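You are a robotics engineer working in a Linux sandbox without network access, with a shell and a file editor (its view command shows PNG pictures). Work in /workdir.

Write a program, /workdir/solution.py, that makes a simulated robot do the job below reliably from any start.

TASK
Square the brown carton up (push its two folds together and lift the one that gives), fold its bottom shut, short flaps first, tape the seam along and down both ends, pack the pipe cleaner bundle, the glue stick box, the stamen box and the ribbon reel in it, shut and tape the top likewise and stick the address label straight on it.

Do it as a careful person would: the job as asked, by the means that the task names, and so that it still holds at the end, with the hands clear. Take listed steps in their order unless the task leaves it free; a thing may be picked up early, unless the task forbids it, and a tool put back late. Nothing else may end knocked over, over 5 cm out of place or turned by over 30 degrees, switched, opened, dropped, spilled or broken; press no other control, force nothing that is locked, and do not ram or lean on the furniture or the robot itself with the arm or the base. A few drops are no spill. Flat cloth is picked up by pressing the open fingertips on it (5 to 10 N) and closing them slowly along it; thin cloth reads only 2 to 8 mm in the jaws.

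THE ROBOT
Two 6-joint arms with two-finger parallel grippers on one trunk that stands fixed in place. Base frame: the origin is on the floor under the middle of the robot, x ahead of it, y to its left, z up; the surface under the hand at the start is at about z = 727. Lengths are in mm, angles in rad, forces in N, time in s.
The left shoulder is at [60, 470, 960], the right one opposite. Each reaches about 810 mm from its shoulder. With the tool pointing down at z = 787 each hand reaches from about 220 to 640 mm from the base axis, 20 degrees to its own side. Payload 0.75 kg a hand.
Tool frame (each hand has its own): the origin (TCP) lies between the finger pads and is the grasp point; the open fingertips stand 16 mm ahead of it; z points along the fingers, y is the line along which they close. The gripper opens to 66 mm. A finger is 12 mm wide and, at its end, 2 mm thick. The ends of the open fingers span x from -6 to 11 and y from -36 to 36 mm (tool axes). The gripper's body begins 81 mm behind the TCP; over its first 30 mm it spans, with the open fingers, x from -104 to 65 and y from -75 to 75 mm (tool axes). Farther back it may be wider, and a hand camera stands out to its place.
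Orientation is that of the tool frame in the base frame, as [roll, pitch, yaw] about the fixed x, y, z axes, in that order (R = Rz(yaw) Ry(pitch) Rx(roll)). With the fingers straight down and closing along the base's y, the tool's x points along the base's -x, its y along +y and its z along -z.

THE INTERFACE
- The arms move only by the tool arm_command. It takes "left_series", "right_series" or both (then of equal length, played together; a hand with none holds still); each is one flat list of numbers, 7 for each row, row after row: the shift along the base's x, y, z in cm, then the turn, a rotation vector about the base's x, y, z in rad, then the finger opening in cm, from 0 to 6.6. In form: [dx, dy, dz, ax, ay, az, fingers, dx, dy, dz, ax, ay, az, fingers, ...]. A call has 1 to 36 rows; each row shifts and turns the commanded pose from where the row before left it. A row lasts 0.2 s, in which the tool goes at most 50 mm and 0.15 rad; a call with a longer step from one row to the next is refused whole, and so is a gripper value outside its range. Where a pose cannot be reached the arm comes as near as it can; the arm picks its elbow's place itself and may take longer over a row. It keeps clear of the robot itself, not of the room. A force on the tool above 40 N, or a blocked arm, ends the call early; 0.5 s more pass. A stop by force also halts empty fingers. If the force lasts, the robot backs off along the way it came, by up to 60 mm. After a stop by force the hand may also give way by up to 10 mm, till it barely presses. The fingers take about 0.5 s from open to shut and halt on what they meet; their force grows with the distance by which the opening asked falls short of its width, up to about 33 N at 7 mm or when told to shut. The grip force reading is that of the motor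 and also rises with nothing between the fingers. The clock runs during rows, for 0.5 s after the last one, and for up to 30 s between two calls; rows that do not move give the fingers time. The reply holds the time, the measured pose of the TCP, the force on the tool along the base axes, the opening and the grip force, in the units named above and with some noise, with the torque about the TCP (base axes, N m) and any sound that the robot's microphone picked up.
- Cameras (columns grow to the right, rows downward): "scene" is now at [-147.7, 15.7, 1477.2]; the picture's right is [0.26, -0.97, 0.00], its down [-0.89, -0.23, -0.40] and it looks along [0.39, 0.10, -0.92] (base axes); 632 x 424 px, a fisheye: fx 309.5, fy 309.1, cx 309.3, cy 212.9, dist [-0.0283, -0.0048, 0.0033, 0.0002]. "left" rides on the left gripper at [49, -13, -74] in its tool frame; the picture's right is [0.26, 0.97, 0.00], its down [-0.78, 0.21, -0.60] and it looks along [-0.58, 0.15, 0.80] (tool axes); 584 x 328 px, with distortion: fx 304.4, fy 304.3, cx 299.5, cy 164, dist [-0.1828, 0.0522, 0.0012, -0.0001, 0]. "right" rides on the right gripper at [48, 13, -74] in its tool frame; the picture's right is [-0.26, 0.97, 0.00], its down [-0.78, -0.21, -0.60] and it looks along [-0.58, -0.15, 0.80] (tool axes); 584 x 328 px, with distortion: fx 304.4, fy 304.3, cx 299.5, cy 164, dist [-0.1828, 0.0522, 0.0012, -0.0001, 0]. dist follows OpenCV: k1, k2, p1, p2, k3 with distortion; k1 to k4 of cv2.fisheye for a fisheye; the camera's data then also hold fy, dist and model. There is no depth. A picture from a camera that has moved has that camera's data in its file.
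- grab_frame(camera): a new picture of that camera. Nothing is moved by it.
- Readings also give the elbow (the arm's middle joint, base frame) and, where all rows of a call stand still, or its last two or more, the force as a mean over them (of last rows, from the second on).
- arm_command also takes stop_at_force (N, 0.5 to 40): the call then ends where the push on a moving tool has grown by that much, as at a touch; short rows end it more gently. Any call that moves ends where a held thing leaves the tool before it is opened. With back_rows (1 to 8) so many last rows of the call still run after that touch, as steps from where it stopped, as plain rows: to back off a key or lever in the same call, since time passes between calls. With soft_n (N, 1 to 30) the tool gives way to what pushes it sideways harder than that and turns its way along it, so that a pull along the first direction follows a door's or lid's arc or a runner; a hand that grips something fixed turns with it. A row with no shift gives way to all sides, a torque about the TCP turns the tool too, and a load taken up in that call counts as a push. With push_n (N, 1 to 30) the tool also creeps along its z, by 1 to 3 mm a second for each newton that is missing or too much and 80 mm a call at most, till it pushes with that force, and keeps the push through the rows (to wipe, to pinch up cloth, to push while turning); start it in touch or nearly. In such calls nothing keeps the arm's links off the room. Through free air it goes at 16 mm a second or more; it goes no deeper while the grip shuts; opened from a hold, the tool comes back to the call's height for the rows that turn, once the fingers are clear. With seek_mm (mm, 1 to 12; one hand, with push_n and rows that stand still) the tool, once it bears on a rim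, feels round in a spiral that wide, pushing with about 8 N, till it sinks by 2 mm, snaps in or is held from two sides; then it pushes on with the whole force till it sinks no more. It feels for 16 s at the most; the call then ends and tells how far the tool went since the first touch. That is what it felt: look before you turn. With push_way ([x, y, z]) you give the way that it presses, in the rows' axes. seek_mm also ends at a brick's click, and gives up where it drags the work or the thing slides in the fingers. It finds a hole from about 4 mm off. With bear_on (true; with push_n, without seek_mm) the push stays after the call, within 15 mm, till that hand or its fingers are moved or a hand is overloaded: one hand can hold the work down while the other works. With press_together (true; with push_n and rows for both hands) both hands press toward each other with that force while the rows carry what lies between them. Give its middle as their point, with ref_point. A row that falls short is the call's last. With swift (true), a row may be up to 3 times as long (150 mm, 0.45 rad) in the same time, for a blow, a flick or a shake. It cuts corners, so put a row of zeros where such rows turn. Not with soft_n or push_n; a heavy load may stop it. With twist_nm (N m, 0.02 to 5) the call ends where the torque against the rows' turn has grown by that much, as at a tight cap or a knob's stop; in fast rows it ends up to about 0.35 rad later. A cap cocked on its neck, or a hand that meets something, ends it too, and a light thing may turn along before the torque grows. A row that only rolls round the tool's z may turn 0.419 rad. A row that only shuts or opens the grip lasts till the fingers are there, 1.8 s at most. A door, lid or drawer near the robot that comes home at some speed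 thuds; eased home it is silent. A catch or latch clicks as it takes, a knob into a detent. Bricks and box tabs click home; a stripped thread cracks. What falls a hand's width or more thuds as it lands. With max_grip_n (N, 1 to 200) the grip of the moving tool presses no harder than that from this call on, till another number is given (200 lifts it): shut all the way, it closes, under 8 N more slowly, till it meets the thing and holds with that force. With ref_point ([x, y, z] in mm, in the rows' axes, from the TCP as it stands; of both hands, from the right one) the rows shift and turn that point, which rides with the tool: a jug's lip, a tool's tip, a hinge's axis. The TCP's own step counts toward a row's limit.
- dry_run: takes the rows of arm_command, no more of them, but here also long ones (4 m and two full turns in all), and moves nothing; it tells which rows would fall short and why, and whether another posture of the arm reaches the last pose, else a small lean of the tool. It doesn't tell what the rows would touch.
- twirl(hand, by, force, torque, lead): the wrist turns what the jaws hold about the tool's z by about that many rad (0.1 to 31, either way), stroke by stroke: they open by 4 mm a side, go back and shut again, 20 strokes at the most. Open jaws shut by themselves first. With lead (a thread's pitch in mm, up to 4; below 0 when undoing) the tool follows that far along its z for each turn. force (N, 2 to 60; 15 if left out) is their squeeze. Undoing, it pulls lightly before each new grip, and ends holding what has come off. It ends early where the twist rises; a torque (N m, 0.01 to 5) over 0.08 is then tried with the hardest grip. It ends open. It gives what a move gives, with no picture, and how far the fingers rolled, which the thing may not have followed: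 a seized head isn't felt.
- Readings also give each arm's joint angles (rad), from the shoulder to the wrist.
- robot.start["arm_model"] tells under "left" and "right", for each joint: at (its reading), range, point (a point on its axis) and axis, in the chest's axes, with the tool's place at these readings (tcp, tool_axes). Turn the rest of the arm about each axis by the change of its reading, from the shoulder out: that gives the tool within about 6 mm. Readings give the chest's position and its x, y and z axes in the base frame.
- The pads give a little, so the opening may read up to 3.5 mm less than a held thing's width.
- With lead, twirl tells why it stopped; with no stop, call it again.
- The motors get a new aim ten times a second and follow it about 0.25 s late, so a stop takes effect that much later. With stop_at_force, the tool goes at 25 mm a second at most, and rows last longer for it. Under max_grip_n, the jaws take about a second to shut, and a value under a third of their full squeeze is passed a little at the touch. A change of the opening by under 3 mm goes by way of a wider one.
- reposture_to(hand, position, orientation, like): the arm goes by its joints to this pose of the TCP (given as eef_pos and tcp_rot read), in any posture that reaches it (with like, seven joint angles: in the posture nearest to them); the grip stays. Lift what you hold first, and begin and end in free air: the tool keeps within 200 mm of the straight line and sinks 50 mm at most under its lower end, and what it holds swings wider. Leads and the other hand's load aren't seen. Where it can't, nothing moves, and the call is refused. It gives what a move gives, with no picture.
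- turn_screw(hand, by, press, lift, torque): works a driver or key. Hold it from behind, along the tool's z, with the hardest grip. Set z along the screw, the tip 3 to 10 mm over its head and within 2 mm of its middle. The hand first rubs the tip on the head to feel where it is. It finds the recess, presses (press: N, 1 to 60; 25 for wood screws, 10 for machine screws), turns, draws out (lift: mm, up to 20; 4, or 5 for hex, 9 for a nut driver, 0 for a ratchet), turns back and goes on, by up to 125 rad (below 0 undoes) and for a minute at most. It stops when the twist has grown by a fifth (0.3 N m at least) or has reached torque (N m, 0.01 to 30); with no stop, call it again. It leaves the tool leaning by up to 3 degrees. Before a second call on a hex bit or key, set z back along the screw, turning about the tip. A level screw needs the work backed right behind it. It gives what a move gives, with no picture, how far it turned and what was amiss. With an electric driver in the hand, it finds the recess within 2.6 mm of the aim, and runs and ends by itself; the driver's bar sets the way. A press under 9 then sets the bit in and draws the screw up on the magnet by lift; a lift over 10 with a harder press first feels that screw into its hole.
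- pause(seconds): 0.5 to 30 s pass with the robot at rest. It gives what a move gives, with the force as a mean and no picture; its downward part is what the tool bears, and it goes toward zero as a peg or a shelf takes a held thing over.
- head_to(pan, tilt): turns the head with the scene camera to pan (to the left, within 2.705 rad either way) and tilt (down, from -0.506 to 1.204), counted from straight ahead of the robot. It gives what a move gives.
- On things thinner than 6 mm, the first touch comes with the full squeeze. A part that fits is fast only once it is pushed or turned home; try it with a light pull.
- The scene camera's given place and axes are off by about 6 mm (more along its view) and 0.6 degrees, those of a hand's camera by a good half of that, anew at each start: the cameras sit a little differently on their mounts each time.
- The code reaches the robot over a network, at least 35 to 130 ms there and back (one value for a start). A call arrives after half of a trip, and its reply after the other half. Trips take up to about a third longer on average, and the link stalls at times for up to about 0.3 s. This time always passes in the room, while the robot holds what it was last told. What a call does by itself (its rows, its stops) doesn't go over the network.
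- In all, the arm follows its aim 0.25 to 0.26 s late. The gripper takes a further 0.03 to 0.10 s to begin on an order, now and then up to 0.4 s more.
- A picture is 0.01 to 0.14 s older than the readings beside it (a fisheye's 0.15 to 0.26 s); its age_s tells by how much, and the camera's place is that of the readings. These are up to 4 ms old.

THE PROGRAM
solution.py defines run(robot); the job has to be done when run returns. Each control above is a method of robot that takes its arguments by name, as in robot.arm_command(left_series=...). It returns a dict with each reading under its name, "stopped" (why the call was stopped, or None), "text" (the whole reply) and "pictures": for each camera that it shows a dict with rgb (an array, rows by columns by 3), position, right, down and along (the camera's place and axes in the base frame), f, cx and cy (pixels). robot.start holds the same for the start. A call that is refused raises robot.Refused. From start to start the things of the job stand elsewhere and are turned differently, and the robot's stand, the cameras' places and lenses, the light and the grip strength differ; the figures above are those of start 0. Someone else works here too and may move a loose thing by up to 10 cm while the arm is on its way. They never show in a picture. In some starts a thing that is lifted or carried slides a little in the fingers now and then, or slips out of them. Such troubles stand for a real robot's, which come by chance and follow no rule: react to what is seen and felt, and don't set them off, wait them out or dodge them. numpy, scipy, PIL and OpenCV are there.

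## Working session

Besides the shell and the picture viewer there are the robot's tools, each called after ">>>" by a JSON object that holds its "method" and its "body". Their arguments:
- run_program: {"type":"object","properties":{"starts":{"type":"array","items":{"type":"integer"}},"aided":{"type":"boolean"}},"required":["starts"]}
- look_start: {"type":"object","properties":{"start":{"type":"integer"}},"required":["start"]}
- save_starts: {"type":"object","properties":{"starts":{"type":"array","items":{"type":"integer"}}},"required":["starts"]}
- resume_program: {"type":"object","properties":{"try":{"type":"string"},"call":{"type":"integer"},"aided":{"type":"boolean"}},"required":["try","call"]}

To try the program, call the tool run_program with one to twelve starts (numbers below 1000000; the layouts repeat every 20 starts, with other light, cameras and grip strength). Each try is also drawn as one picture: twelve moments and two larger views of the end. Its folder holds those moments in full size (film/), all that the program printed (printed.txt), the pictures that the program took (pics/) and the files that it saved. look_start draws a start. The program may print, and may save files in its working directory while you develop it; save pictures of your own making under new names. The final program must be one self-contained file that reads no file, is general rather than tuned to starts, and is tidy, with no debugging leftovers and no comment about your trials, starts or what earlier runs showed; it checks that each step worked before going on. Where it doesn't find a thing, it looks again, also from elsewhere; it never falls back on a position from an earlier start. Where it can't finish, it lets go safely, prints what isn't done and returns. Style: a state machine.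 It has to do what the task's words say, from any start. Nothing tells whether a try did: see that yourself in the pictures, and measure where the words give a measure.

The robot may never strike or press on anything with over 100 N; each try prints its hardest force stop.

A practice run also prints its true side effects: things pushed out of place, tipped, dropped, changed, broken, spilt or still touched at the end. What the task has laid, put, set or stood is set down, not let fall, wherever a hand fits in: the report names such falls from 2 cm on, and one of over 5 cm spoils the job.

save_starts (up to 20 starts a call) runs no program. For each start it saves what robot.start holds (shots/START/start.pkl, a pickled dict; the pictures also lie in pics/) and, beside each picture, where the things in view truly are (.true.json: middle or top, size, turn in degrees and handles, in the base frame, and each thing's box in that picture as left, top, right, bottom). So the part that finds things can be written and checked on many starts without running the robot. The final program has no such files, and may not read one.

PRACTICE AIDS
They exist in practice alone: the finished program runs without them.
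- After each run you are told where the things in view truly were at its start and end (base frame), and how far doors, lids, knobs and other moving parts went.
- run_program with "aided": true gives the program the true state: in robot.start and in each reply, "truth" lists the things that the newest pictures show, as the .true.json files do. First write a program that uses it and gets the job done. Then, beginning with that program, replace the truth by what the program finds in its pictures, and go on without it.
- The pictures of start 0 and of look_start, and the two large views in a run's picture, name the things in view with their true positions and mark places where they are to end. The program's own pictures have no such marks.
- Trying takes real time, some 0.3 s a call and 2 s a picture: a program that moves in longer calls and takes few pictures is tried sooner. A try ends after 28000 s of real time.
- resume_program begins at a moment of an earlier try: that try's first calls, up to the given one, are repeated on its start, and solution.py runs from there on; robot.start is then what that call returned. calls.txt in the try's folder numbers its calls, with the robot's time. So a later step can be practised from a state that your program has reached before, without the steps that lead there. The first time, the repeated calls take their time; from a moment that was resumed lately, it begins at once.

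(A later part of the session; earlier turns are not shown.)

```bash
cd /workdir/dev; cat src/60_tape.py
```

```text
# ------------------------------------------------------------------ taping

# The gun's frame here has its origin in the middle of the roller.
ROLLER_HEIGHT, ROLLER, HANDLE = 29, 12.5, 22
GUN_GRIP = Pose(vec(-186, 32.3, -7), aim(0, 48, 180))
GUN_WEIGHT, GUN_MIDDLE = 5, vec(-117, 42, 0)
GUN_OUTLINE = np.array([(*corner, z) for z in (-27, 27) for corner in
                        np.vstack([disc(54, -103, 60)[::3], disc(ROLLER)[::5], oblong(130, 22, -228, 32)])])
END_WALL = HALF_LENGTH + CARD / 2 + ROLLER       # the roller's y on an end wall
TAIL = 53                                        # how far down the tape goes there
STEEP = 65                                       # tipped up so far, the gun's weight does not turn it in the jaws


def swivelled(grip, angle, slide=0):
    """A grip on the gun after that has turned between the pads and slid along its handle."""
    return reach(grip.p + 9 * grip.R[:, 2] + X * slide, ry(-angle) @ grip.R, part=9 * Z)


class Taper:
    """Works the tape gun with the right hand, while the left one holds the carton."""

    def __init__(self, bench):
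        self.bench, self.rig = bench, bench.rig
        self.grip = GUN_GRIP
        self.home = None
        self.track = self.drift = 0      # where the roller is to run across the seam, and how far it strays
        self.twist, self.widest = 0, HANDLE      # the handle's twist in the jaws, and how far it has prised them open

    def hold(self, grip, weight=GUN_WEIGHT):
        self.grip = grip
        outline, middle, roller = ((points - grip.p) @ grip.R for points in (GUN_OUTLINE, GUN_MIDDLE, ZERO))
        self.rig.arms["right"].carry(outline, weight, middle, roller)

    def twist_to(self, angle):
        self.hold(self.grip._replace(R=self.grip.R @ rz(angle - self.twist)))
        self.twist = angle

    def lying(self, gun, tilt=0, up=0, opening=0):
        """The hand's pose on the gun as it lies, or tilted up on its nose."""
        nose, axes = vec(ROLLER, 0, -ROLLER_HEIGHT), gun.R @ ry(tilt)
        return Pose(gun.p + gun.R @ X * ROLLER + Z * up + axes @ (self.grip.p - nose),
                    axes @ self.grip.R, opening)

    def rolling(self, y, z, lean, x=0):
        """The hand's pose with the roller at a point over the carton's top, and the
        handle leaning ahead from upright."""
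        carton = self.bench.carton
        axes = carton.R @ rx(-lean) @ np.column_stack([-Z, -Y, -X])
        return Pose(carton.at(x, y, z + CARD / 2) + axes @ self.grip.p, axes @ self.grip.R, 0)

    def see_gun(self):
        """Settle the gun's place from close by."""
        bench, gun = self.bench, self.bench.things["tape gun"]
        bench.fly({"right": bench.view_from("right", gun.p + gun.R @ (-170, 45, ROLLER_HEIGHT), 290)})
        close_by = Search(gun.p[:2] + (gun.R @ (-103, 60, 0))[:2], 42, None, 0.55)
        if not bench.spot(gun.name, [self.rig.picture("right")], close_by):
            raise Trouble("the tape gun is no longer where it was")
        return bench.things[gun.name]

    def take(self, gun, grip):
        rig, self.grip = self.rig, grip
        self.bench.fly({"right": self.lying(gun, 0, 70, 44)})
        rig.move({"right": self.lying(gun, 0, 40, 44)}, step=15, trim=True)
        rig.move({"right": self.lying(gun, 0, 0, 44)}, step=8)
        rig.move({"right": self.lying(gun)}, hold=4, max_grip_n=200)
        if not 18 < rig.width("right") < 32:
            raise Trouble("the fingers missed the tape gun's handle")

    def slide(self, gun):
        """Grip the handle in any way that is within reach, and slide the gun toward its
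        place as far as the hand can follow."""
        arm, blocks = self.rig.arms["right"], self.bench.blocks(gun.name)
        first, last = (thing.p + thing.R @ GUN_MIDDLE for thing in (gun, self.home))
        way = [Pose(middle - rz(yaw) @ GUN_MIDDLE, rz(yaw)) for middle, yaw in zip(
            np.linspace(first, last, 25), gun.yaw + np.linspace(0, wrap(self.home.yaw - gun.yaw), 25))]

        def path(grip):
            self.grip = grip
            return list(itertools.takewhile(
                lambda pose: arm.can_reach(pose, shifted(pose, 40 * Z)) and gap(arm.points(pose), blocks) > 3,
                (self.lying(place, 2) for place in way)))

        grips = [Pose(GUN_GRIP.p + (back, 0, abs(lean) / 4), rx(lean) @ aim(0, pitch, roll)) for lean, (back, pitch), roll
                 in itertools.product((0, -15, 15, -28, 28), ((0, 60), (-10, 85), (-50, 110)), (180, 0))]
        grip = max(grips, key=lambda grip: len(path(grip)))
        if len(path(grip)) < 3:
            raise Trouble("the tape gun is out of reach")
        self.take(gun, grip)
        self.rig.move({"right": path(grip)}, step=12, turn=0.06)
        self.rig.release("right", 22)
        self.rig.back_off("right", 70)

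    def tipping_place(self, gun):
        """The lying gun, turned and drawn back till the hand can tip it up on its nose."""
        arm = self.rig.arms["right"]
        axes = rz(max(gun.yaw, heading_of(gun.p - arm.shoulder) + 24))
        for back in range(0, 200, 10):
            place = Pose(gun.p - back * axes[:, 0], axes)
            if arm.can_reach(self.lying(place, STEEP, 45)):
                return place
        raise Trouble("the tape gun is out of reach")

    def fetch(self):
        gun, arm = self.see_gun(), self.rig.arms["right"]
        for _ in range(3):
            self.grip = GUN_GRIP
            pose = self.lying(gun, opening=44)
            if arm.can_reach(pose) and gap(arm.points(pose), self.bench.blocks(gun.name)) > 0:
                break
            self.slide(gun)
            self.bench.look_for(gun.name)
            gun = self.see_gun()
        self.take(gun, GUN_GRIP)
        place = self.tipping_place(gun)
        del self.bench.things[gun.name]
        self.hold(GUN_GRIP, 0.6 * GUN_WEIGHT)
        self.rig.move({"right": [self.lying(place, tilt) for tilt in np.linspace(2, STEEP, 6)]}, step=14)
        self.hold(GUN_GRIP)
        self.rig.move({"right": self.lying(place, STEEP, 45)}, step=12)

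    def dangle(self, target):
        """Take the gun to a pose, letting it hang while it turns about the upright."""
        start = self.rig.arms["right"].goal
        turn = heading_of(target.R[:, 1]) - heading_of(start.R[:, 1])
        rest = rotvec(rz(-turn) @ target.R @ start.R.T)
        way = [Pose(start.p + k * (target.p - start.p) + sin(180 * k) * vec(-45, 0, 20),
                    rz(k * turn) @ rotmat(k * rest) @ start.R) for k in np.linspace(0, 1, 7)[1:]]
        self.rig.move({"right": way}, trim=True)

    def put_back(self):
        """Stand the gun on its nose, and tip it over on to its side."""
        rig, place = self.rig, self.tipping_place(self.home)
        self.dangle(self.lying(place, STEEP, 45))
        try:
            rig.move({"right": [self.lying(place, tilt, tilt / 4) for tilt in np.linspace(STEEP, 12, 5)]}, step=14)
            self.hold(self.grip, 0.6 * GUN_WEIGHT)
            rig.move({"right": [self.lying(place, 3), self.lying(self.home, 2)]}, step=8)
            self.hold(self.grip, 1)
            rig.move({"right": self.lying(self.home)}, rows=3)
        finally:
            rig.release("right", 22)
            self.bench.things["tape gun"] = self.home
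            rig.move({"right": shifted(rig.arms["right"].goal, 80 * Z)}, step=20)

    def astride(self, z):
        """The open left hand with a fingertip on each long flap."""
        carton = self.bench.carton
        return reach(carton.at(0, 60, z + CARD / 2), carton.R @ aim(-95, 48), OPEN)

    def aside(self, x, y, z):
        """The shut left hand on the far flap, out of the gun's way."""
        return reach(self.bench.carton.at(x, y, z + CARD / 2), aim(-100, 35, -90), 0)

    def shut_flaps(self):
        self.bench.fly({"left": self.astride(85)})
        self.rig.move({"left": self.astride(3)}, step=6, push={"left": -12 * Z})
        if self.rig.miss("left")[2] > 9:
            raise Trouble("the flaps do not lie flat")

    def see_roller(self):
        """Show the roller to the left hand's camera, to learn how the gun sits in the jaws."""
        self.rig.move({"right": [self.rolling(y, 44, 0) for y in (-150, -25)]}, step=25, hold=1)
        camera, hand = self.rig.picture("left"), self.rig.arms["right"].pose()
        blue = np.log(camera.rgb[..., 2] + 8)      # the tape has less of it than all behind it
        edges = [(vec(a, -ROLLER, side * 25), Z * side) for a in (4, 0, -4, -8) for side in (1, -1)]
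        edges += [(vec(ROLLER - 0.5, -3, z), X) for z in range(-18, 19, 6)]
        points, outward = np.array(edges).transpose(1, 0, 2)

        def agreement(grip):
            inner, outer = (sample(blue, camera.project(
                hand.p + (points + side * np.multiply.outer((0.7, 2, 4), outward) - grip.p) @ grip.R @ hand.R.T))
                for side in (-1, 1))
            return np.tanh(outer - inner).mean()

        grip = max((swivelled(self.grip, angle, slide) for angle, slide
                    in lattice(np.arange(-5, 22, 0.3), range(-44, 9))), key=agreement)
        self.rig.move({"right": self.rolling(-150, 44, 0)}, step=25)
        if agreement(grip) < 0.35:
            raise Trouble("the tape gun does not sit in the fingers as it should")
        self.hold(grip)

    def roll(self, force, *steps, **options):
        """Lead the roller along the seam, pressing with a force along y and z. Gives what was heard."""
        rig, axes = self.rig, self.bench.carton.R
        rig.heard.clear()
        rig.move({"right": [self.rolling(*step, self.track - self.drift) for step in steps]},
                 push={"right": axes @ vec(0, *force)}, **options)
        self.drift += 0.7 * ((rig.miss("right") @ axes)[0] - self.drift)
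        return list(rig.heard)

    def press(self, side, force, z, lean):
        """Lead the roller along an end wall. Its push twists the handle in the jaws, so the hand
        then rolls on by as much as it has given way. Jaws that are prised open also let the gun swivel."""
        rig, arm = self.rig, self.rig.arms["right"]
        heard = self.roll((-side * force, 0), (side * END_WALL, z, lean), step=6, rows=3)
        miss, swept = [rig.miss("right"), arm.goal.R @ np.cross(Z, arm.tip)] @ self.bench.carton.R[:, 1]
        if abs(miss) > 28:
            raise Trouble("the roller does not meet the carton's end")
        most = 6 + 5 * np.clip(rig.width("right") - HANDLE, 0, 6)
        self.twist_to(np.clip(self.twist + np.clip(math.degrees(1.4 * miss / swept), -7, 7), -most, most))
        self.track += 4.5 * max(0, rig.width("right") - self.widest)
        self.widest = max(self.widest, rig.width("right"))
        return heard

    def lay_tail(self, side, start, end, lean):
        """Roll along an end wall, again a little to either side if no tape comes off the roll."""
        self.roll((0, 0), (side * (END_WALL + 7), start, lean), step=8, rows=3)
        for aside, force in ((0, 3.8), (10, 4.3), (-20, 4.3)):
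            self.track += side * aside
            for share in (0.4, 0.7, 1, 1, 1):
                self.press(side, share * force, start, lean)
            rips = ["rip" in self.press(side, force, z, lean) for z in np.linspace(start, end, 4)[1:]]
            if any(rips if side > 0 else rips[:2]):
                return True
            self.press(side, 1, end, lean)
        return False

    def tape(self):
        self.track, self.drift, self.widest = -6, 0, HANDLE + 1.3
        self.dangle(self.rolling(-185, 44, 0))
        try:
            self.shut_flaps()
            self.see_roller()
            self.lay_tape()
        finally:
            self.withdraw()

    def lay_tape(self):
        """Roll the tape up one end, along the seam and down the other end, and cut it. The gun
        gives way to the side by the way it is pressed, so each stretch has a track of its own."""
        rig, roll = self.rig, self.roll
        roll((0, 0), (-END_WALL - 18, -TAIL, 15), step=20)
        if not self.lay_tail(-1, -TAIL, -3, 15):
            raise Trouble("the tape does not stick to the carton's end")
        self.twist_to(0)
        roll((0, 0), (-END_WALL, 0, 15), rows=5)
        roll((0, 0), (-END_WALL, 22, 12), step=6)
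        for aside in (2, 10, -20):
            self.track += aside
            roll((0, 0), (-84, 22, 10), step=6, rows=5)
            if "rip" in roll((0, -7), (-89, ROLLER, 10), rows=7):
                break
        self.track += 3
        if "snap" in roll((1, -7), (0, ROLLER, 10), step=7):
            raise Trouble("the tape has torn")
        rig.move({"left": self.astride(45)}, step=12, push={"left": ZERO})
        rig.move({"left": shifted(self.astride(55), self.bench.carton.R @ (70, 10, 0), 0)})
        rig.travel({"left": self.aside(55, 20, 40)})
        rig.lower("left", self.aside(55, 20, 2), 24)
        roll((1, -7), (50, ROLLER, 25), step=8)
        roll((0.5, -6), (94, ROLLER, 40), step=6)
        roll((0, 0), (102, ROLLER, 45), rows=4)
        self.track += 6
        roll((0, 0), (END_WALL + 6, ROLLER, 55), step=5)
        self.lay_tail(1, -10, -TAIL, 60)
        if "snap" not in self.press(1, 3.5, -TAIL, 35):
            roll((-3, 0), (END_WALL + 6, -TAIL, 20), step=6)
        self.twist_to(0)
        roll((0, 0), (END_WALL + 12, -TAIL, 35), rows=6)

    def withdraw(self):
        """Take the gun off the carton, wherever it has got to, and then the left hand."""
        (left, right), carton = self.rig.arms.values(), self.bench.carton
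        _, y, z = (right.goal.p + right.goal.R @ right.tip - carton.top) @ carton.R
        y = np.sign(y) * 165 if z < ROLLER else y
        self.twist_to(0)
        self.roll((0, 0), (y, z, 20 + 10 * np.sign(y)), (y, 60, 10), step=20, rows=4)
        self.rig.move({"left": shifted(left.goal, carton.R @ (10, 0, 58))}, step=12, push=RELAXED)
        self.roll((0, 0), (-190, 80, 0))


# --------------------------------------------------------------- labelling

LABEL_X = 38                                     # the label's place across the carton's top
LABEL_HEADING = -25                              # that of the fingers, from the label's length


class Labeller:
    """Takes the label off its feeder by the end that stands out, and sticks it on."""

    def __init__(self, bench):
        self.bench, self.rig = bench, bench.rig

    def peel(self):
        bench, rig = self.bench, self.rig
        label = bench.things["label"]
        close_by = Search(label.p[:2], 21, (label.yaw - 12, label.yaw + 12), 0.45)
        bench.fly({"left": bench.view_from("left", label.p + 75 * Z, 230)})
        if not bench.spot("label", [rig.picture("left")], close_by):
            raise Trouble("the label is no longer where it was")
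        label = bench.things["label"]

        def jaws(x, z, opening):
            return reach(label.p + label.R @ (x, 0, 75 + z), label.R @ aim(LABEL_HEADING, 20, -90), opening)

        bench.fly({"left": jaws(-85, 25, 30)}, bend=-1)
        rig.move({"left": jaws(-61, 2, 30)}, step=12, trim=True)
        rig.move({"left": jaws(-33, 0, 30)}, step=6)
        rig.move({"left": jaws(-33, 0, 0)}, hold=4, max_grip_n=200)
        rig.move({"left": [jaws(-46, 1, 0), jaws(-76, 3, 0), jaws(-116, 8, 0)]}, step=6)
        rig.move({"left": jaws(-120, 110, 0)}, step=20)
        if bench.spot("label", [rig.picture("scene")], close_by._replace(spread=7, needed=0.7)):
            raise Trouble("the label stayed on its feeder")

    def stick(self):
        rig, carton = self.rig, self.bench.carton

        def jaws(y, z, opening=0):
            return reach(carton.at(LABEL_X, y, z + CARD / 2), carton.R @ aim(LABEL_HEADING - 90, 16, -90), opening)

        def finger(y, z, x=0):
            return reach(carton.at(LABEL_X + x, y, z + CARD / 2), carton.R @ aim(60, 50), 0)

        self.bench.fly({"right": finger(-60, 70)})
        self.bench.fly({"left": jaws(42, 80)}, bend=-1)
        rig.move({"left": jaws(42, 45)}, step=12, trim=True)
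        rig.move({"left": jaws(42, 7), "right": finger(-15, 30)}, step=5)
        rig.lower("right", finger(-15, 4), 6)
        rig.move({"left": jaws(42, 11, 10)}, hold=3)
        rig.move({"left": jaws(80, 11, 10)}, step=5)
        rig.move({"left": jaws(150, 70, 10), "right": finger(-15, 25)}, step=20, push=RELAXED)
        for x, y in ((0, 10), (-15, 35), (15, 35), (15, -20), (-15, -20)):
            rig.move({"right": finger(y, 22, x)}, step=15)
            rig.lower("right", finger(y, 4, x), 6)
            rig.move({"right": finger(y, 22, x)}, step=6, push=RELAXED)

    def see_label(self):
        """By how many degrees the label on the carton is askew."""
        camera = self.bench.see_carton()
        carton = self.bench.carton
        guesses = (Thing("label", at_height(carton.at(LABEL_X + x, 9 + y, 0), carton.place[2] + 90),
                         carton.top[2] + CARD / 2 - 75) for x, y in lattice(*[range(-18, 19, 6)] * 2))
        label = refine(max(guesses, key=lambda guess: guess.match(camera, guess.place, 6)), [camera])
        if label.score < 0.35:
            raise Trouble("the label is not on the carton")
        return abs(wrap(label.yaw - carton.place[2], 90))
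```

```bash
cd /workdir/dev; cat src/10_base.py src/20_rig.py
```

```text
"""Set up, tape, pack, shut and label a carton with two arms.

The job is a state machine (class Job). Every state looks before it acts and
checks its result; one that fails is tried again a few times. Lengths are in
mm and forces in N. Joint angles are in rad, all other angles in degrees.
"""
import copy
import itertools
import math
from collections import Counter, namedtuple

import cv2
import numpy as np
from scipy.optimize import least_squares
from scipy.spatial.transform import Rotation


class Trouble(Exception):
    """A step did not work."""


class OutOfReach(Trouble):
    """An arm cannot take a pose."""


class Stopped(Trouble):
    """The robot ended a move early."""


# ---------------------------------------------------------------- geometry

X, Y, Z = np.eye(3)
ZERO = np.zeros(3)
Pose = namedtuple("Pose", "p R grip", defaults=(None,))


def vec(*values):
    return np.array(values, float)


def norm(v):
    return float(np.linalg.norm(v))


def unit(v):
    return np.asarray(v, float) / norm(v)


def sin(degrees):
    return math.sin(math.radians(degrees))


def cos(degrees):
    return math.cos(math.radians(degrees))


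def rx(a):
    return np.array([[1, 0, 0], [0, cos(a), -sin(a)], [0, sin(a), cos(a)]])


def ry(a):
    return np.array([[cos(a), 0, sin(a)], [0, 1, 0], [-sin(a), 0, cos(a)]])


def rz(a):
    return np.array([[cos(a), -sin(a), 0], [sin(a), cos(a), 0], [0, 0, 1]])


def rotvec(matrix):
    return Rotation.from_matrix(matrix).as_rotvec()


def rotmat(vector):
    return cv2.Rodrigues(np.array(vector, float))[0]


def orthogonal(columns):
    u, _, v = np.linalg.svd(np.array(columns, float).T)
    return u @ v


def heading_of(v):
    return math.degrees(math.atan2(v[1], v[0]))


def wrap(angle, period=360):
    return (angle + period / 2) % period - period / 2


def at_height(point, z):
    return vec(point[0], point[1], z)


def lattice(*ranges):
    return np.array(list(itertools.product(*ranges)), float)


def aim(heading, pitch, roll=0):
    """Tool axes for fingers that point to a heading, by pitch below level.
    With no roll the hand's camera is underneath and the jaws close sideways."""
    return rz(heading) @ ry(pitch + 90) @ rz(roll)


def reach(point, axes, grip=None, part=(0, 0, 16)):
    """The pose that brings a part of the hand, by default its tip, to a point."""
    return Pose(np.asarray(point, float) - axes @ part, axes, grip)


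def carried(pose, start, end):
    """A pose that rides along with a body from one place to another."""
    turn = end.R @ start.R.T
    return Pose(end.p + turn @ (pose.p - start.p), turn @ pose.R, pose.grip)


def shifted(pose, shift, grip=None):
    return Pose(pose.p + shift, pose.R, pose.grip if grip is None else grip)


# -------------------------------------------------------------------- arms

HANDS = ("left", "right")
SIDE = {"left": 1, "right": -1}
OPEN = 66
UPPER_ARM, FOREARM, HAND, CRANK = 305.94, 300.0, 199.8, 11.247
LONGEST = 593                    # from shoulder to wrist, with the elbow still bent enough
JOINT_RANGE = np.array([[-3.054, 3.054], [-1.815, 1.262], [0.035, 3.106],
                        [-3.054, 3.054], [-1.833, 2.199], [-3.054, 3.054]])
JOINT_STIFFNESS = vec(43, 265, 227, 78, 37, 10.4) * 1000
JOINT_FRICTION = vec(2.5, 3.7, 6, 3, 4.3, 2.7) / 1000
FRICTION_PER_SAG = vec(0, 0.52, 0.2, 0.2, 0, 0.3)
SAG_PER_LEVER = np.array([[0, 0, 0, 0], [11.6, 13, 0.6, 0], [0, 6, 2, 0],
                          [0, 0, 8, 0], [0, 0, 6.5, 0], [0, 0, 0, -3]]) / 1000
HAND_BODY = np.vstack([lattice((-26, 23), range(-75, 76, 30), (-80, -105)),
                       lattice((65,), (-22, 22), (-72, -110)),
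                       lattice((-101,), (-21, 21), (-96,)), lattice((-111,), (-21, 21), (-117, -135)),
                       lattice((-25, 25), (-28, 28), (-200,))])
FINGER = np.vstack([lattice((-5, 11), (-1, 4), (17,)), lattice((-10, 20), (1, 17), (-20,)),
                    lattice((-15, 29), (3, 27), (-50,)), lattice((-5, 29), (4, 28), (-75,))])
NOTHING = np.zeros((0, 3))


def hand_points(pose, cargo=NOTHING):
    """Points on the outside of a hand, and of what it holds."""
    finger = FINGER + Y * (OPEN if pose.grip is None else pose.grip) / 2
    finger = np.linspace(finger[:-4], finger[4:], 4).reshape(-1, 3)
    return pose.p + np.vstack([finger, finger * (1, -1, 1), HAND_BODY, cargo]) @ pose.R.T


class Arm:
    """One arm's kinematics and calibration, and what it was last told."""

    def __init__(self, name, shoulder):
        side = SIDE[name]
        self.name = name
        self.shoulder = shoulder
        self.signs = vec(-side, 1, 1, -side, 1, -side)
        self.offset = np.zeros(6)        # true joint angles less their readings
        self.mount = None                # the hand camera's pose in the tool frame
        self.readings = np.zeros(6)
        self.drive = np.zeros(6)         # the way each joint last turned, -1 to 1
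        self.command, self.goal = None, Pose(ZERO, np.eye(3), OPEN)
        self.trims = 0
        self.push = ZERO
        self.carry()

    def carry(self, cargo=NOTHING, weight=0.0, middle=ZERO, tip=(0, 0, 16)):
        """Set the load: its outline, weight and middle, and the point of it that presses."""
        self.cargo, self.weight, self.middle, self.tip = cargo, weight, middle, vec(*tip)

    @property
    def loaded(self):
        return len(self.cargo) > 0

    def chain(self, joints):
        """Joint axes, a point on each of them, and the tool's axes."""
        q = np.degrees(joints * self.signs)
        base = rz(q[0])
        elbow = self.shoulder + base @ ry(q[1] + CRANK) @ Z * UPPER_ARM
        fore = base @ ry(q[1] + q[2] - 90)
        wrist = elbow + fore[:, 0] * FOREARM
        hand = fore @ rx(q[3]) @ ry(q[4])
        axes = np.array([Z, base[:, 1], base[:, 1], fore[:, 0], hand[:, 1], hand[:, 0]])
        points = np.array([self.shoulder, self.shoulder, elbow, wrist, wrist, wrist])
        return axes * self.signs[:, None], points, hand @ rx(q[5]) @ ry(90)

    def forward(self, joints):
        _, points, tool = self.chain(joints)
        return Pose(points[-1] + tool[:, 2] * HAND, tool)

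    def stretch(self, pose):
        return norm(pose.p - pose.R[:, 2] * HAND - self.shoulder)

    def inverse(self, pose, near=None, bend=1):
        """Joint angles for a pose: nearest to near, else with the wrist bent forward (1) or back."""
        wrist = pose.p - pose.R[:, 2] * HAND - self.shoulder
        span = norm(wrist)
        if not 100 < span < UPPER_ARM + FOREARM - 1:
            raise OutOfReach(f"the {self.name} arm does not reach {pose.p.round()}")
        rise = math.acos((UPPER_ARM**2 + span**2 - FOREARM**2) / (2 * UPPER_ARM * span))
        crook = math.acos((UPPER_ARM**2 + FOREARM**2 - span**2) / (2 * UPPER_ARM * FOREARM))
        swing = heading_of(wrist)
        lift = math.degrees(math.acos(wrist[2] / span) - rise) - CRANK
        elbow = 180 - math.degrees(crook) + CRANK
        m = (rz(swing) @ ry(lift + elbow - 90)).T @ pose.R @ ry(-90)
        ways = [self.signs * [*np.radians([swing, lift, elbow]),
                              math.atan2(s * m[1, 0], -s * m[2, 0]),
                              s * math.acos(np.clip(m[0, 0], -1, 1)),
                              math.atan2(s * m[0, 1], s * m[0, 2])] for s in (bend, -bend)]
        return ways[0] if near is None else min(ways, key=lambda q: abs(q - near).max())

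    def slack(self, joints):
        read = joints - self.offset
        return min((read - JOINT_RANGE[:, 0]).min(), (JOINT_RANGE[:, 1] - read).min())

    def can_reach(self, *poses, stretch=LONGEST):
        return all(110 < self.stretch(pose) < stretch and self.slack(self.inverse(pose)) > 0.06
                   for pose in poses)

    def pose(self):
        return self.forward(self.readings + self.offset)

    def lead(self, joints, drive, push):
        """How far the soft joints have to be told beyond the angles wanted, to
        make up for their sag and friction and for the load, and to push."""
        axes, points, tool = self.chain(joints)
        links = np.array([(points[2] - points[0]) / UPPER_ARM,
                          (points[3] - points[2]) / FOREARM, tool[:, 2], tool[:, 0]])
        levers = np.outer(axes[:, 1], links[:, 0]) - np.outer(axes[:, 0], links[:, 1])
        sag = (levers * SAG_PER_LEVER).sum(1)
        friction = JOINT_FRICTION + abs(sag) * FRICTION_PER_SAG
        tcp = points[-1] + tool[:, 2] * HAND
        torque = (np.cross(axes, tcp + tool @ self.tip - points) @ push
                  + np.cross(axes, tcp + tool @ self.middle - points) @ Z * self.weight)
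        return 0.85 * friction * drive - sag + torque / JOINT_STIFFNESS

    def resync(self):
        """Work out from the readings what the arm is being told."""
        self.push, self.trims, self.goal = ZERO, 0, self.pose()._replace(grip=self.goal.grip)
        self.command = self.forward(self.readings + self.lead(self.readings, self.drive, ZERO))

    def trim(self):
        """After a move through free air, learn from what is left of the way."""
        gain = max(0.3, 0.9 / (1 + self.trims))
        now = self.pose()
        self.trims += 1
        self.command = Pose(self.command.p + gain * (now.p - self.goal.p),
                            rotmat(gain * rotvec(now.R @ self.goal.R.T)) @ self.command.R)

    def row(self, pose, joints, before, push):
        """The row of arm_command that takes the hand one step on, to a true pose."""
        self.drive = np.clip(self.drive + (joints - before) / 0.004, -1, 1)
        told = self.forward(joints - self.offset + self.lead(joints, self.drive, push))
        shift, turn = told.p - self.command.p, rotvec(told.R @ self.command.R.T)
        shift *= 49 / max(49, norm(shift))
        turn *= 0.148 / max(0.148, norm(turn))
        self.command = Pose(self.command.p + shift, rotmat(turn) @ self.command.R)
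        self.goal, self.push = pose, push
        return [float(v) for v in (*shift / 10, *turn, min(pose.grip / 10, 6.6))]

    def points(self, pose):
        """Points on the hand, on what it holds and under the forearm."""
        axes, joints, _ = self.chain(self.inverse(pose))
        forearm = np.linspace(joints[2], joints[3], 8)[2:, None] + np.outer((-28, 28), axes[1]) - 28 * Z
        return np.vstack([hand_points(pose, self.cargo), *forearm])

    def lowest(self, pose):
        return hand_points(pose, self.cargo)[:, 2].min()

    def leaned(self, pose):
        """A pose, leant by up to 12 degrees about its tip if it is at the edge of reach."""
        tip = pose.p + 16 * pose.R[:, 2]
        for _ in range(52):
            if self.stretch(pose) < LONGEST:
                break
            turn = rotmat(0.004 * unit(np.cross(pose.R[:, 2], tip - self.shoulder)))
            pose = reach(tip, turn @ pose.R, pose.grip)
        return pose

    def raised(self, pose, level):
        """A pose lifted till the hand is above a level, and drawn in if that is out of reach."""
        pose = shifted(pose, Z * max(0, level - self.lowest(pose)))
        while self.stretch(pose) > LONGEST:
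            wrist = pose.p - pose.R[:, 2] * HAND
            pose = shifted(pose, 4 * unit(at_height(self.shoulder + 240 * X - wrist, 0)))
        return pose

    def swing(self, start, target, count, bend):
        """Poses to a target with the wrist's joints turning evenly and the wrist on a
        straight line, raised where the hand would dip under its two ends."""
        first, last = self.inverse(start, self.readings), self.inverse(target, bend=bend)
        poses = []
        for share in np.linspace(0, 1, count + 1)[1:]:
            ends = ((1 - share, start), (share, target))
            axes = self.forward(first + share * (last - first)).R
            wrist = sum(k * (end.p - end.R[:, 2] * HAND) for k, end in ends)
            joints = self.inverse(Pose(wrist + axes[:, 2] * HAND, axes))
            joints[3:] = (first + share * (last - first))[3:]
            floor = sum(k * self.lowest(end) for k, end in ends) - 3
            while (self.lowest(pose := self.forward(joints)._replace(grip=target.grip)) < floor
                   and joints[1] > -1.5):
                joints[1] -= 0.01
            poses.append(pose)
        return poses
# ----------------------------------------------------------------- cameras

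# Colours as log(red / green), log(blue / green) and log(green / the table's green).
PALETTE = [("brown", 0.2, -0.32, 0.0), ("brown", 0.2, -0.28, -0.7), ("orange", 0.42, -0.78, -0.2),
           ("slate", -0.22, 0.21, -0.4), ("blue", -0.42, 0.34, -0.2), ("blue", -0.8, 0.42, -0.2),
           ("pale", -0.2, 0.16, 0.35), ("lilac", 0.11, 0.24, 0.1), ("pink", 0.27, 0.11, 0.1),
           ("red", 0.8, 0.1, -0.7), ("white", 0.0, 0.0, 0.5), ("dark", -0.04, 0.04, -0.6),
           ("green", -0.3, -0.15, -0.3), ("blue", -0.32, 0.26, -1.25)]


class Camera:
    """A picture with the place and the lens of the camera that took it."""

    def __init__(self, picture):
        self.p = vec(*picture["position"])
        self.R = orthogonal([picture["right"], picture["down"], picture["along"]])
        self.given = Pose(self.p, self.R)
        self.focal = vec(picture["f"], picture["fy"])
        self.centre = vec(picture["cx"], picture["cy"])
        self.lens = vec(*picture["dist"])
        self.fisheye = picture["model"] == "fisheye"
        self.rgb = np.asarray(picture["rgb"], np.float32)
        self.clear = np.ones(self.rgb.shape[:2], np.float32)   # 0 where the robot is in the way
        smooth = cv2.GaussianBlur(self.rgb, (0, 0), 0.7)
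        logs = np.log(smooth + 8)
        tint = np.dstack([logs[..., 0] - logs[..., 1], logs[..., 2] - logs[..., 1], logs[..., 1]])
        brown = (abs(tint[..., 0] - 0.2) < 0.13) & (abs(tint[..., 1] + 0.32) < 0.14)
        usual = np.median(tint[brown], axis=0) if brown.mean() > 0.03 else vec(0.2, -0.32, 4.9)
        self.tint = (tint - usual + PALETTE[0][1:]).astype(np.float32)
        self.slopes = np.dstack(np.gradient(smooth[..., ::2], axis=(1, 0))) * 105 / math.exp(usual[2])
        self.classes = np.argmin([((self.tint - entry[1:]) ** 2) @ (1, 1, 0.03)
                                  for entry in PALETTE], axis=0)

    def colour(self, names):
        """1 where the picture has one of these colours, else 0."""
        return np.float32([entry[0] in names.split() for entry in PALETTE])[self.classes] * self.clear

    def placed(self, position, axes):
        other = copy.copy(self)
        other.p, other.R = position, axes
        return other

    def project(self, points):
        v = (np.asarray(points, float) - self.p) @ self.R
        k = self.lens
        if self.fisheye:
            r = np.hypot(v[..., 0], v[..., 1]) + 1e-9
            t = np.arctan2(r, v[..., 2])
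            flat = v[..., :2] * (t * np.polyval([*k[::-1], 1], t * t) / r)[..., None]
        else:
            depth = np.maximum(v[..., 2], 0.3 * np.hypot(v[..., 0], v[..., 1]) + 1e-9)
            x, y = v[..., 0] / depth, v[..., 1] / depth
            r2 = x * x + y * y
            scale = 1 + r2 * (k[0] + r2 * (k[1] + r2 * k[4]))
            flat = np.stack([x * scale + 2 * k[2] * x * y + k[3] * (r2 + 2 * x * x),
                             y * scale + 2 * k[3] * x * y + k[2] * (r2 + 2 * y * y)], -1)
        return flat * self.focal + self.centre

    def hide(self, corners):
        """Mark what a convex body covers in the picture."""
        points = np.linspace(corners[:, None], corners[None], 7).reshape(-1, 3)
        v = (points - self.p) @ self.R
        points = points[v[:, 2] > 0.45 * np.hypot(v[:, 0], v[:, 1])]
        if len(points):
            hull = cv2.convexHull(self.project(points).astype(np.int32))
            cv2.fillConvexPoly(self.clear, hull, 0)
            cv2.polylines(self.clear, [hull], True, 0, 3 if self.fisheye else 21)


def sample(image, pixels):
    """The image's values at any array of pixel positions; zero outside it."""
    pixels = np.asarray(pixels, np.float32)
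    count = pixels[..., 0].size
    grid = np.resize(pixels, (count // 1024 + 1, min(count, 1024), 2))
    values = cv2.remap(image, grid, None, cv2.INTER_LINEAR)
    return values.reshape(-1, *image.shape[2:])[:count].reshape(*pixels.shape[:-1],
                                                                *image.shape[2:])


# ------------------------------------------------------------------- robot

PLATFORM = lattice((-100, 176), (-610, 610), (770, 828))          # the slab that the arms stand on
BALL = np.array([unit(v) for v in itertools.product((-1, 0, 1), repeat=3) if sum(map(abs, v)) % 2])


class Rig:
    """The robot, moved by where its hands truly are."""

    def __init__(self, robot):
        self.robot = robot
        self.reply = robot.start
        self.heard = []
        self.scene_shift, self.scene_turn = ZERO, np.eye(3)
        chest = vec(*self.reply["chest position"]).round()
        self.arms = {hand: Arm(hand, chest + (60, 470 * SIDE[hand], 0)) for hand in HANDS}
        self.take(self.reply)
        for hand, arm in self.arms.items():
            arm.resync()
            camera = Camera(robot.start["pictures"][hand])
            arm.mount = Pose((camera.p - arm.goal.p) @ arm.goal.R, arm.goal.R.T @ camera.R)

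    def take(self, reply):
        self.reply = reply
        for hand, arm in self.arms.items():
            arm.readings = np.delete(vec(*reply[hand + "_joint angles"]), 2)
        for line in reply.get("text", "").splitlines():
            if line.startswith("heard:"):
                self.heard += line[6:].replace(",", " ").split()

    def width(self, hand):
        return self.reply[hand + "_grip_width"]

    def miss(self, hand):
        """From where a hand's tip was sent to where it is."""
        arm = self.arms[hand]
        now = arm.pose()
        return now.p - arm.goal.p + (now.R - arm.goal.R) @ arm.tip

    def move(self, paths, step=35, turn=0.11, rows=1, hold=0, push=None, trim=False, **options):
        """Lead hands through poses on straight lines, by step mm and turn rad a row
        at most. push gives the force that a hand builds up on the way."""
        paths = {hand: [way] if isinstance(way, Pose) else way for hand, way in paths.items()}
        steps = self._steps(self._divide(paths, step, turn, rows), push or {}, hold)
        for start in range(0, max(map(len, steps.values())), 36):
            series = {hand + "_series": [v for s in some[start:start + 36]
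                                         for v in self.arms[hand].row(*s)]
                      for hand, some in steps.items()}
            self.take(self.robot.arm_command(**series, **options))
            if self.reply["stopped"] or "out of reach" in self.reply["text"]:
                self._halt(paths, self.reply["stopped"] or "an arm fell short of a pose")
        if trim:
            if max(norm(self.miss(hand)) for hand in paths) > 45:
                self._halt(paths, "a hand did not get to where it was sent")
            for hand in paths:
                self.arms[hand].trim()

    def _halt(self, hands, why):
        for hand in hands:
            self.arms[hand].resync()
        raise Stopped(why)

    def _steps(self, plans, push, hold):
        """For each hand and row the pose, the joints' angles after and before it, and the
        push. Rows are put in where a joint would have to turn too fast."""
        joints = {}
        for hand, plan in plans.items():
            arm = self.arms[hand]
            way = joints[hand] = [arm.inverse(arm.goal, arm.readings)]
            for pose in plan:
                way.append(arm.inverse(pose, way[-1]))
                if arm.slack(way[-1]) < min(0.02, arm.slack(way[0])) or abs(way[-1] - way[-2]).max() > math.pi:
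                    raise OutOfReach(f"the {hand} arm would run into a joint's stop")
        counts = 1 + abs(np.diff(np.hstack(list(joints.values())), axis=0)).max(1) // 0.24
        steps = {hand: [] for hand in plans}
        for hand, plan in plans.items():
            before, way = self.arms[hand].push, joints[hand]
            forces = np.linspace(before, push.get(hand, before), len(way))[1:]
            for pose, first, last, force, count in zip(plan, way, way[1:], forces, counts):
                between = np.linspace(first, last, int(count) + 1)
                steps[hand] += [(pose, b, a, force) for a, b in zip(between, between[1:])]
            steps[hand] += [(plan[-1], way[-1], way[-1], forces[-1])] * hold
        return steps

    def _divide(self, paths, step, turn, rows):
        """One pose a row for each hand, all hands passing their n-th pose together."""
        plans = {hand: [self.arms[hand].goal] for hand in paths}
        for n in range(max(map(len, paths.values()))):
            legs = {hand: (plans[hand][-1], way[min(n, len(way) - 1)])
                    for hand, way in paths.items()}
            count = math.ceil(max(max(rows, norm(b.p - a.p) / step, norm(rotvec(b.R @ a.R.T)) / turn)
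                                  for a, b in legs.values()))
            for hand, (a, b) in legs.items():
                grip = a.grip if b.grip is None else b.grip
                about = rotvec(b.R @ a.R.T)
                plans[hand] += [Pose(a.p + k * (b.p - a.p), rotmat(k * about) @ a.R, grip)
                                for k in np.linspace(0, 1, count + 1)[1:]]
        return {hand: list(map(self.arms[hand].leaned, plan[1:])) for hand, plan in plans.items()}

    def travel(self, targets, bend=1, pace=0.125, **options):
        """Bring hands to other postures through free air."""
        arms = {hand: self.arms[hand] for hand in targets}
        count = 1
        for hand, arm in arms.items():
            way = [arm.goal] + arm.swing(arm.goal, targets[hand], 8, bend)
            for a, b in zip(way, way[1:]):
                count = max(count, 8 * norm(rotvec(b.R @ a.R.T)) / pace,
                            8 * norm(b.p - a.p) / (330 * pace))
            change = arm.inverse(targets[hand], bend=bend) - arm.readings
            count = max(count, abs(change).max() / (1.5 * pace))
        self.move({hand: arm.swing(arm.goal, targets[hand], math.ceil(count), bend)
                   for hand, arm in arms.items()}, step=48, turn=0.145, trim=True, **options)

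    def lower(self, hand, pose, force=0):
        """Bring a hand down on something, slowly at the end, and press on it."""
        self.move({hand: shifted(pose, Z * 10)}, step=16)
        self.move({hand: pose}, rows=4 + round(force / 3), push={hand: -force * Z})

    def release(self, hand, by):
        """Stop pressing, and open the jaws a little."""
        arm = self.arms[hand]
        arm.carry()
        self.move({hand: arm.goal._replace(grip=min(OPEN, self.width(hand) + by))}, hold=3,
                  push={hand: ZERO})

    def back_off(self, hand, distance):
        goal = self.arms[hand].goal
        self.move({hand: shifted(goal, -distance * goal.R[:, 2])}, step=20, push={hand: ZERO})

    def locate(self, name, camera, readings=None):
        """The camera put where it truly was when its arm had these readings."""
        if name == "scene":
            return camera.placed(camera.given.p + self.scene_shift, self.scene_turn @ camera.given.R)
        arm = self.arms[name]
        tool = arm.forward((arm.readings if readings is None else readings) + arm.offset)
        return camera.placed(tool.p + tool.R @ arm.mount.p, tool.R @ arm.mount.R)

    def picture(self, name):
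        """A new picture, with the camera where it truly is and the robot masked out."""
        camera = self.locate(name, Camera(self.robot.grab_frame(camera=name)["pictures"][name]))
        for y in np.linspace(-0.9, 0.9, 10):
            camera.hide(PLATFORM * (1, 0.1, 1) + Y * y * PLATFORM[-1, 1])
        for hand, arm in self.arms.items():
            tool = arm.pose()
            for side in (1, -1):
                finger = (FINGER + Y * self.width(hand) / 2) * (1, side, 1)
                camera.hide(tool.p + finger @ tool.R.T)
            if hand != name:
                camera.hide(tool.p + HAND_BODY @ tool.R.T)
                joints = arm.chain(arm.readings + arm.offset)[1]
                for ends in (joints[1:3], joints[2:4]):
                    camera.hide((ends[:, None] + 42 * BALL).reshape(-1, 3))
        return camera
```

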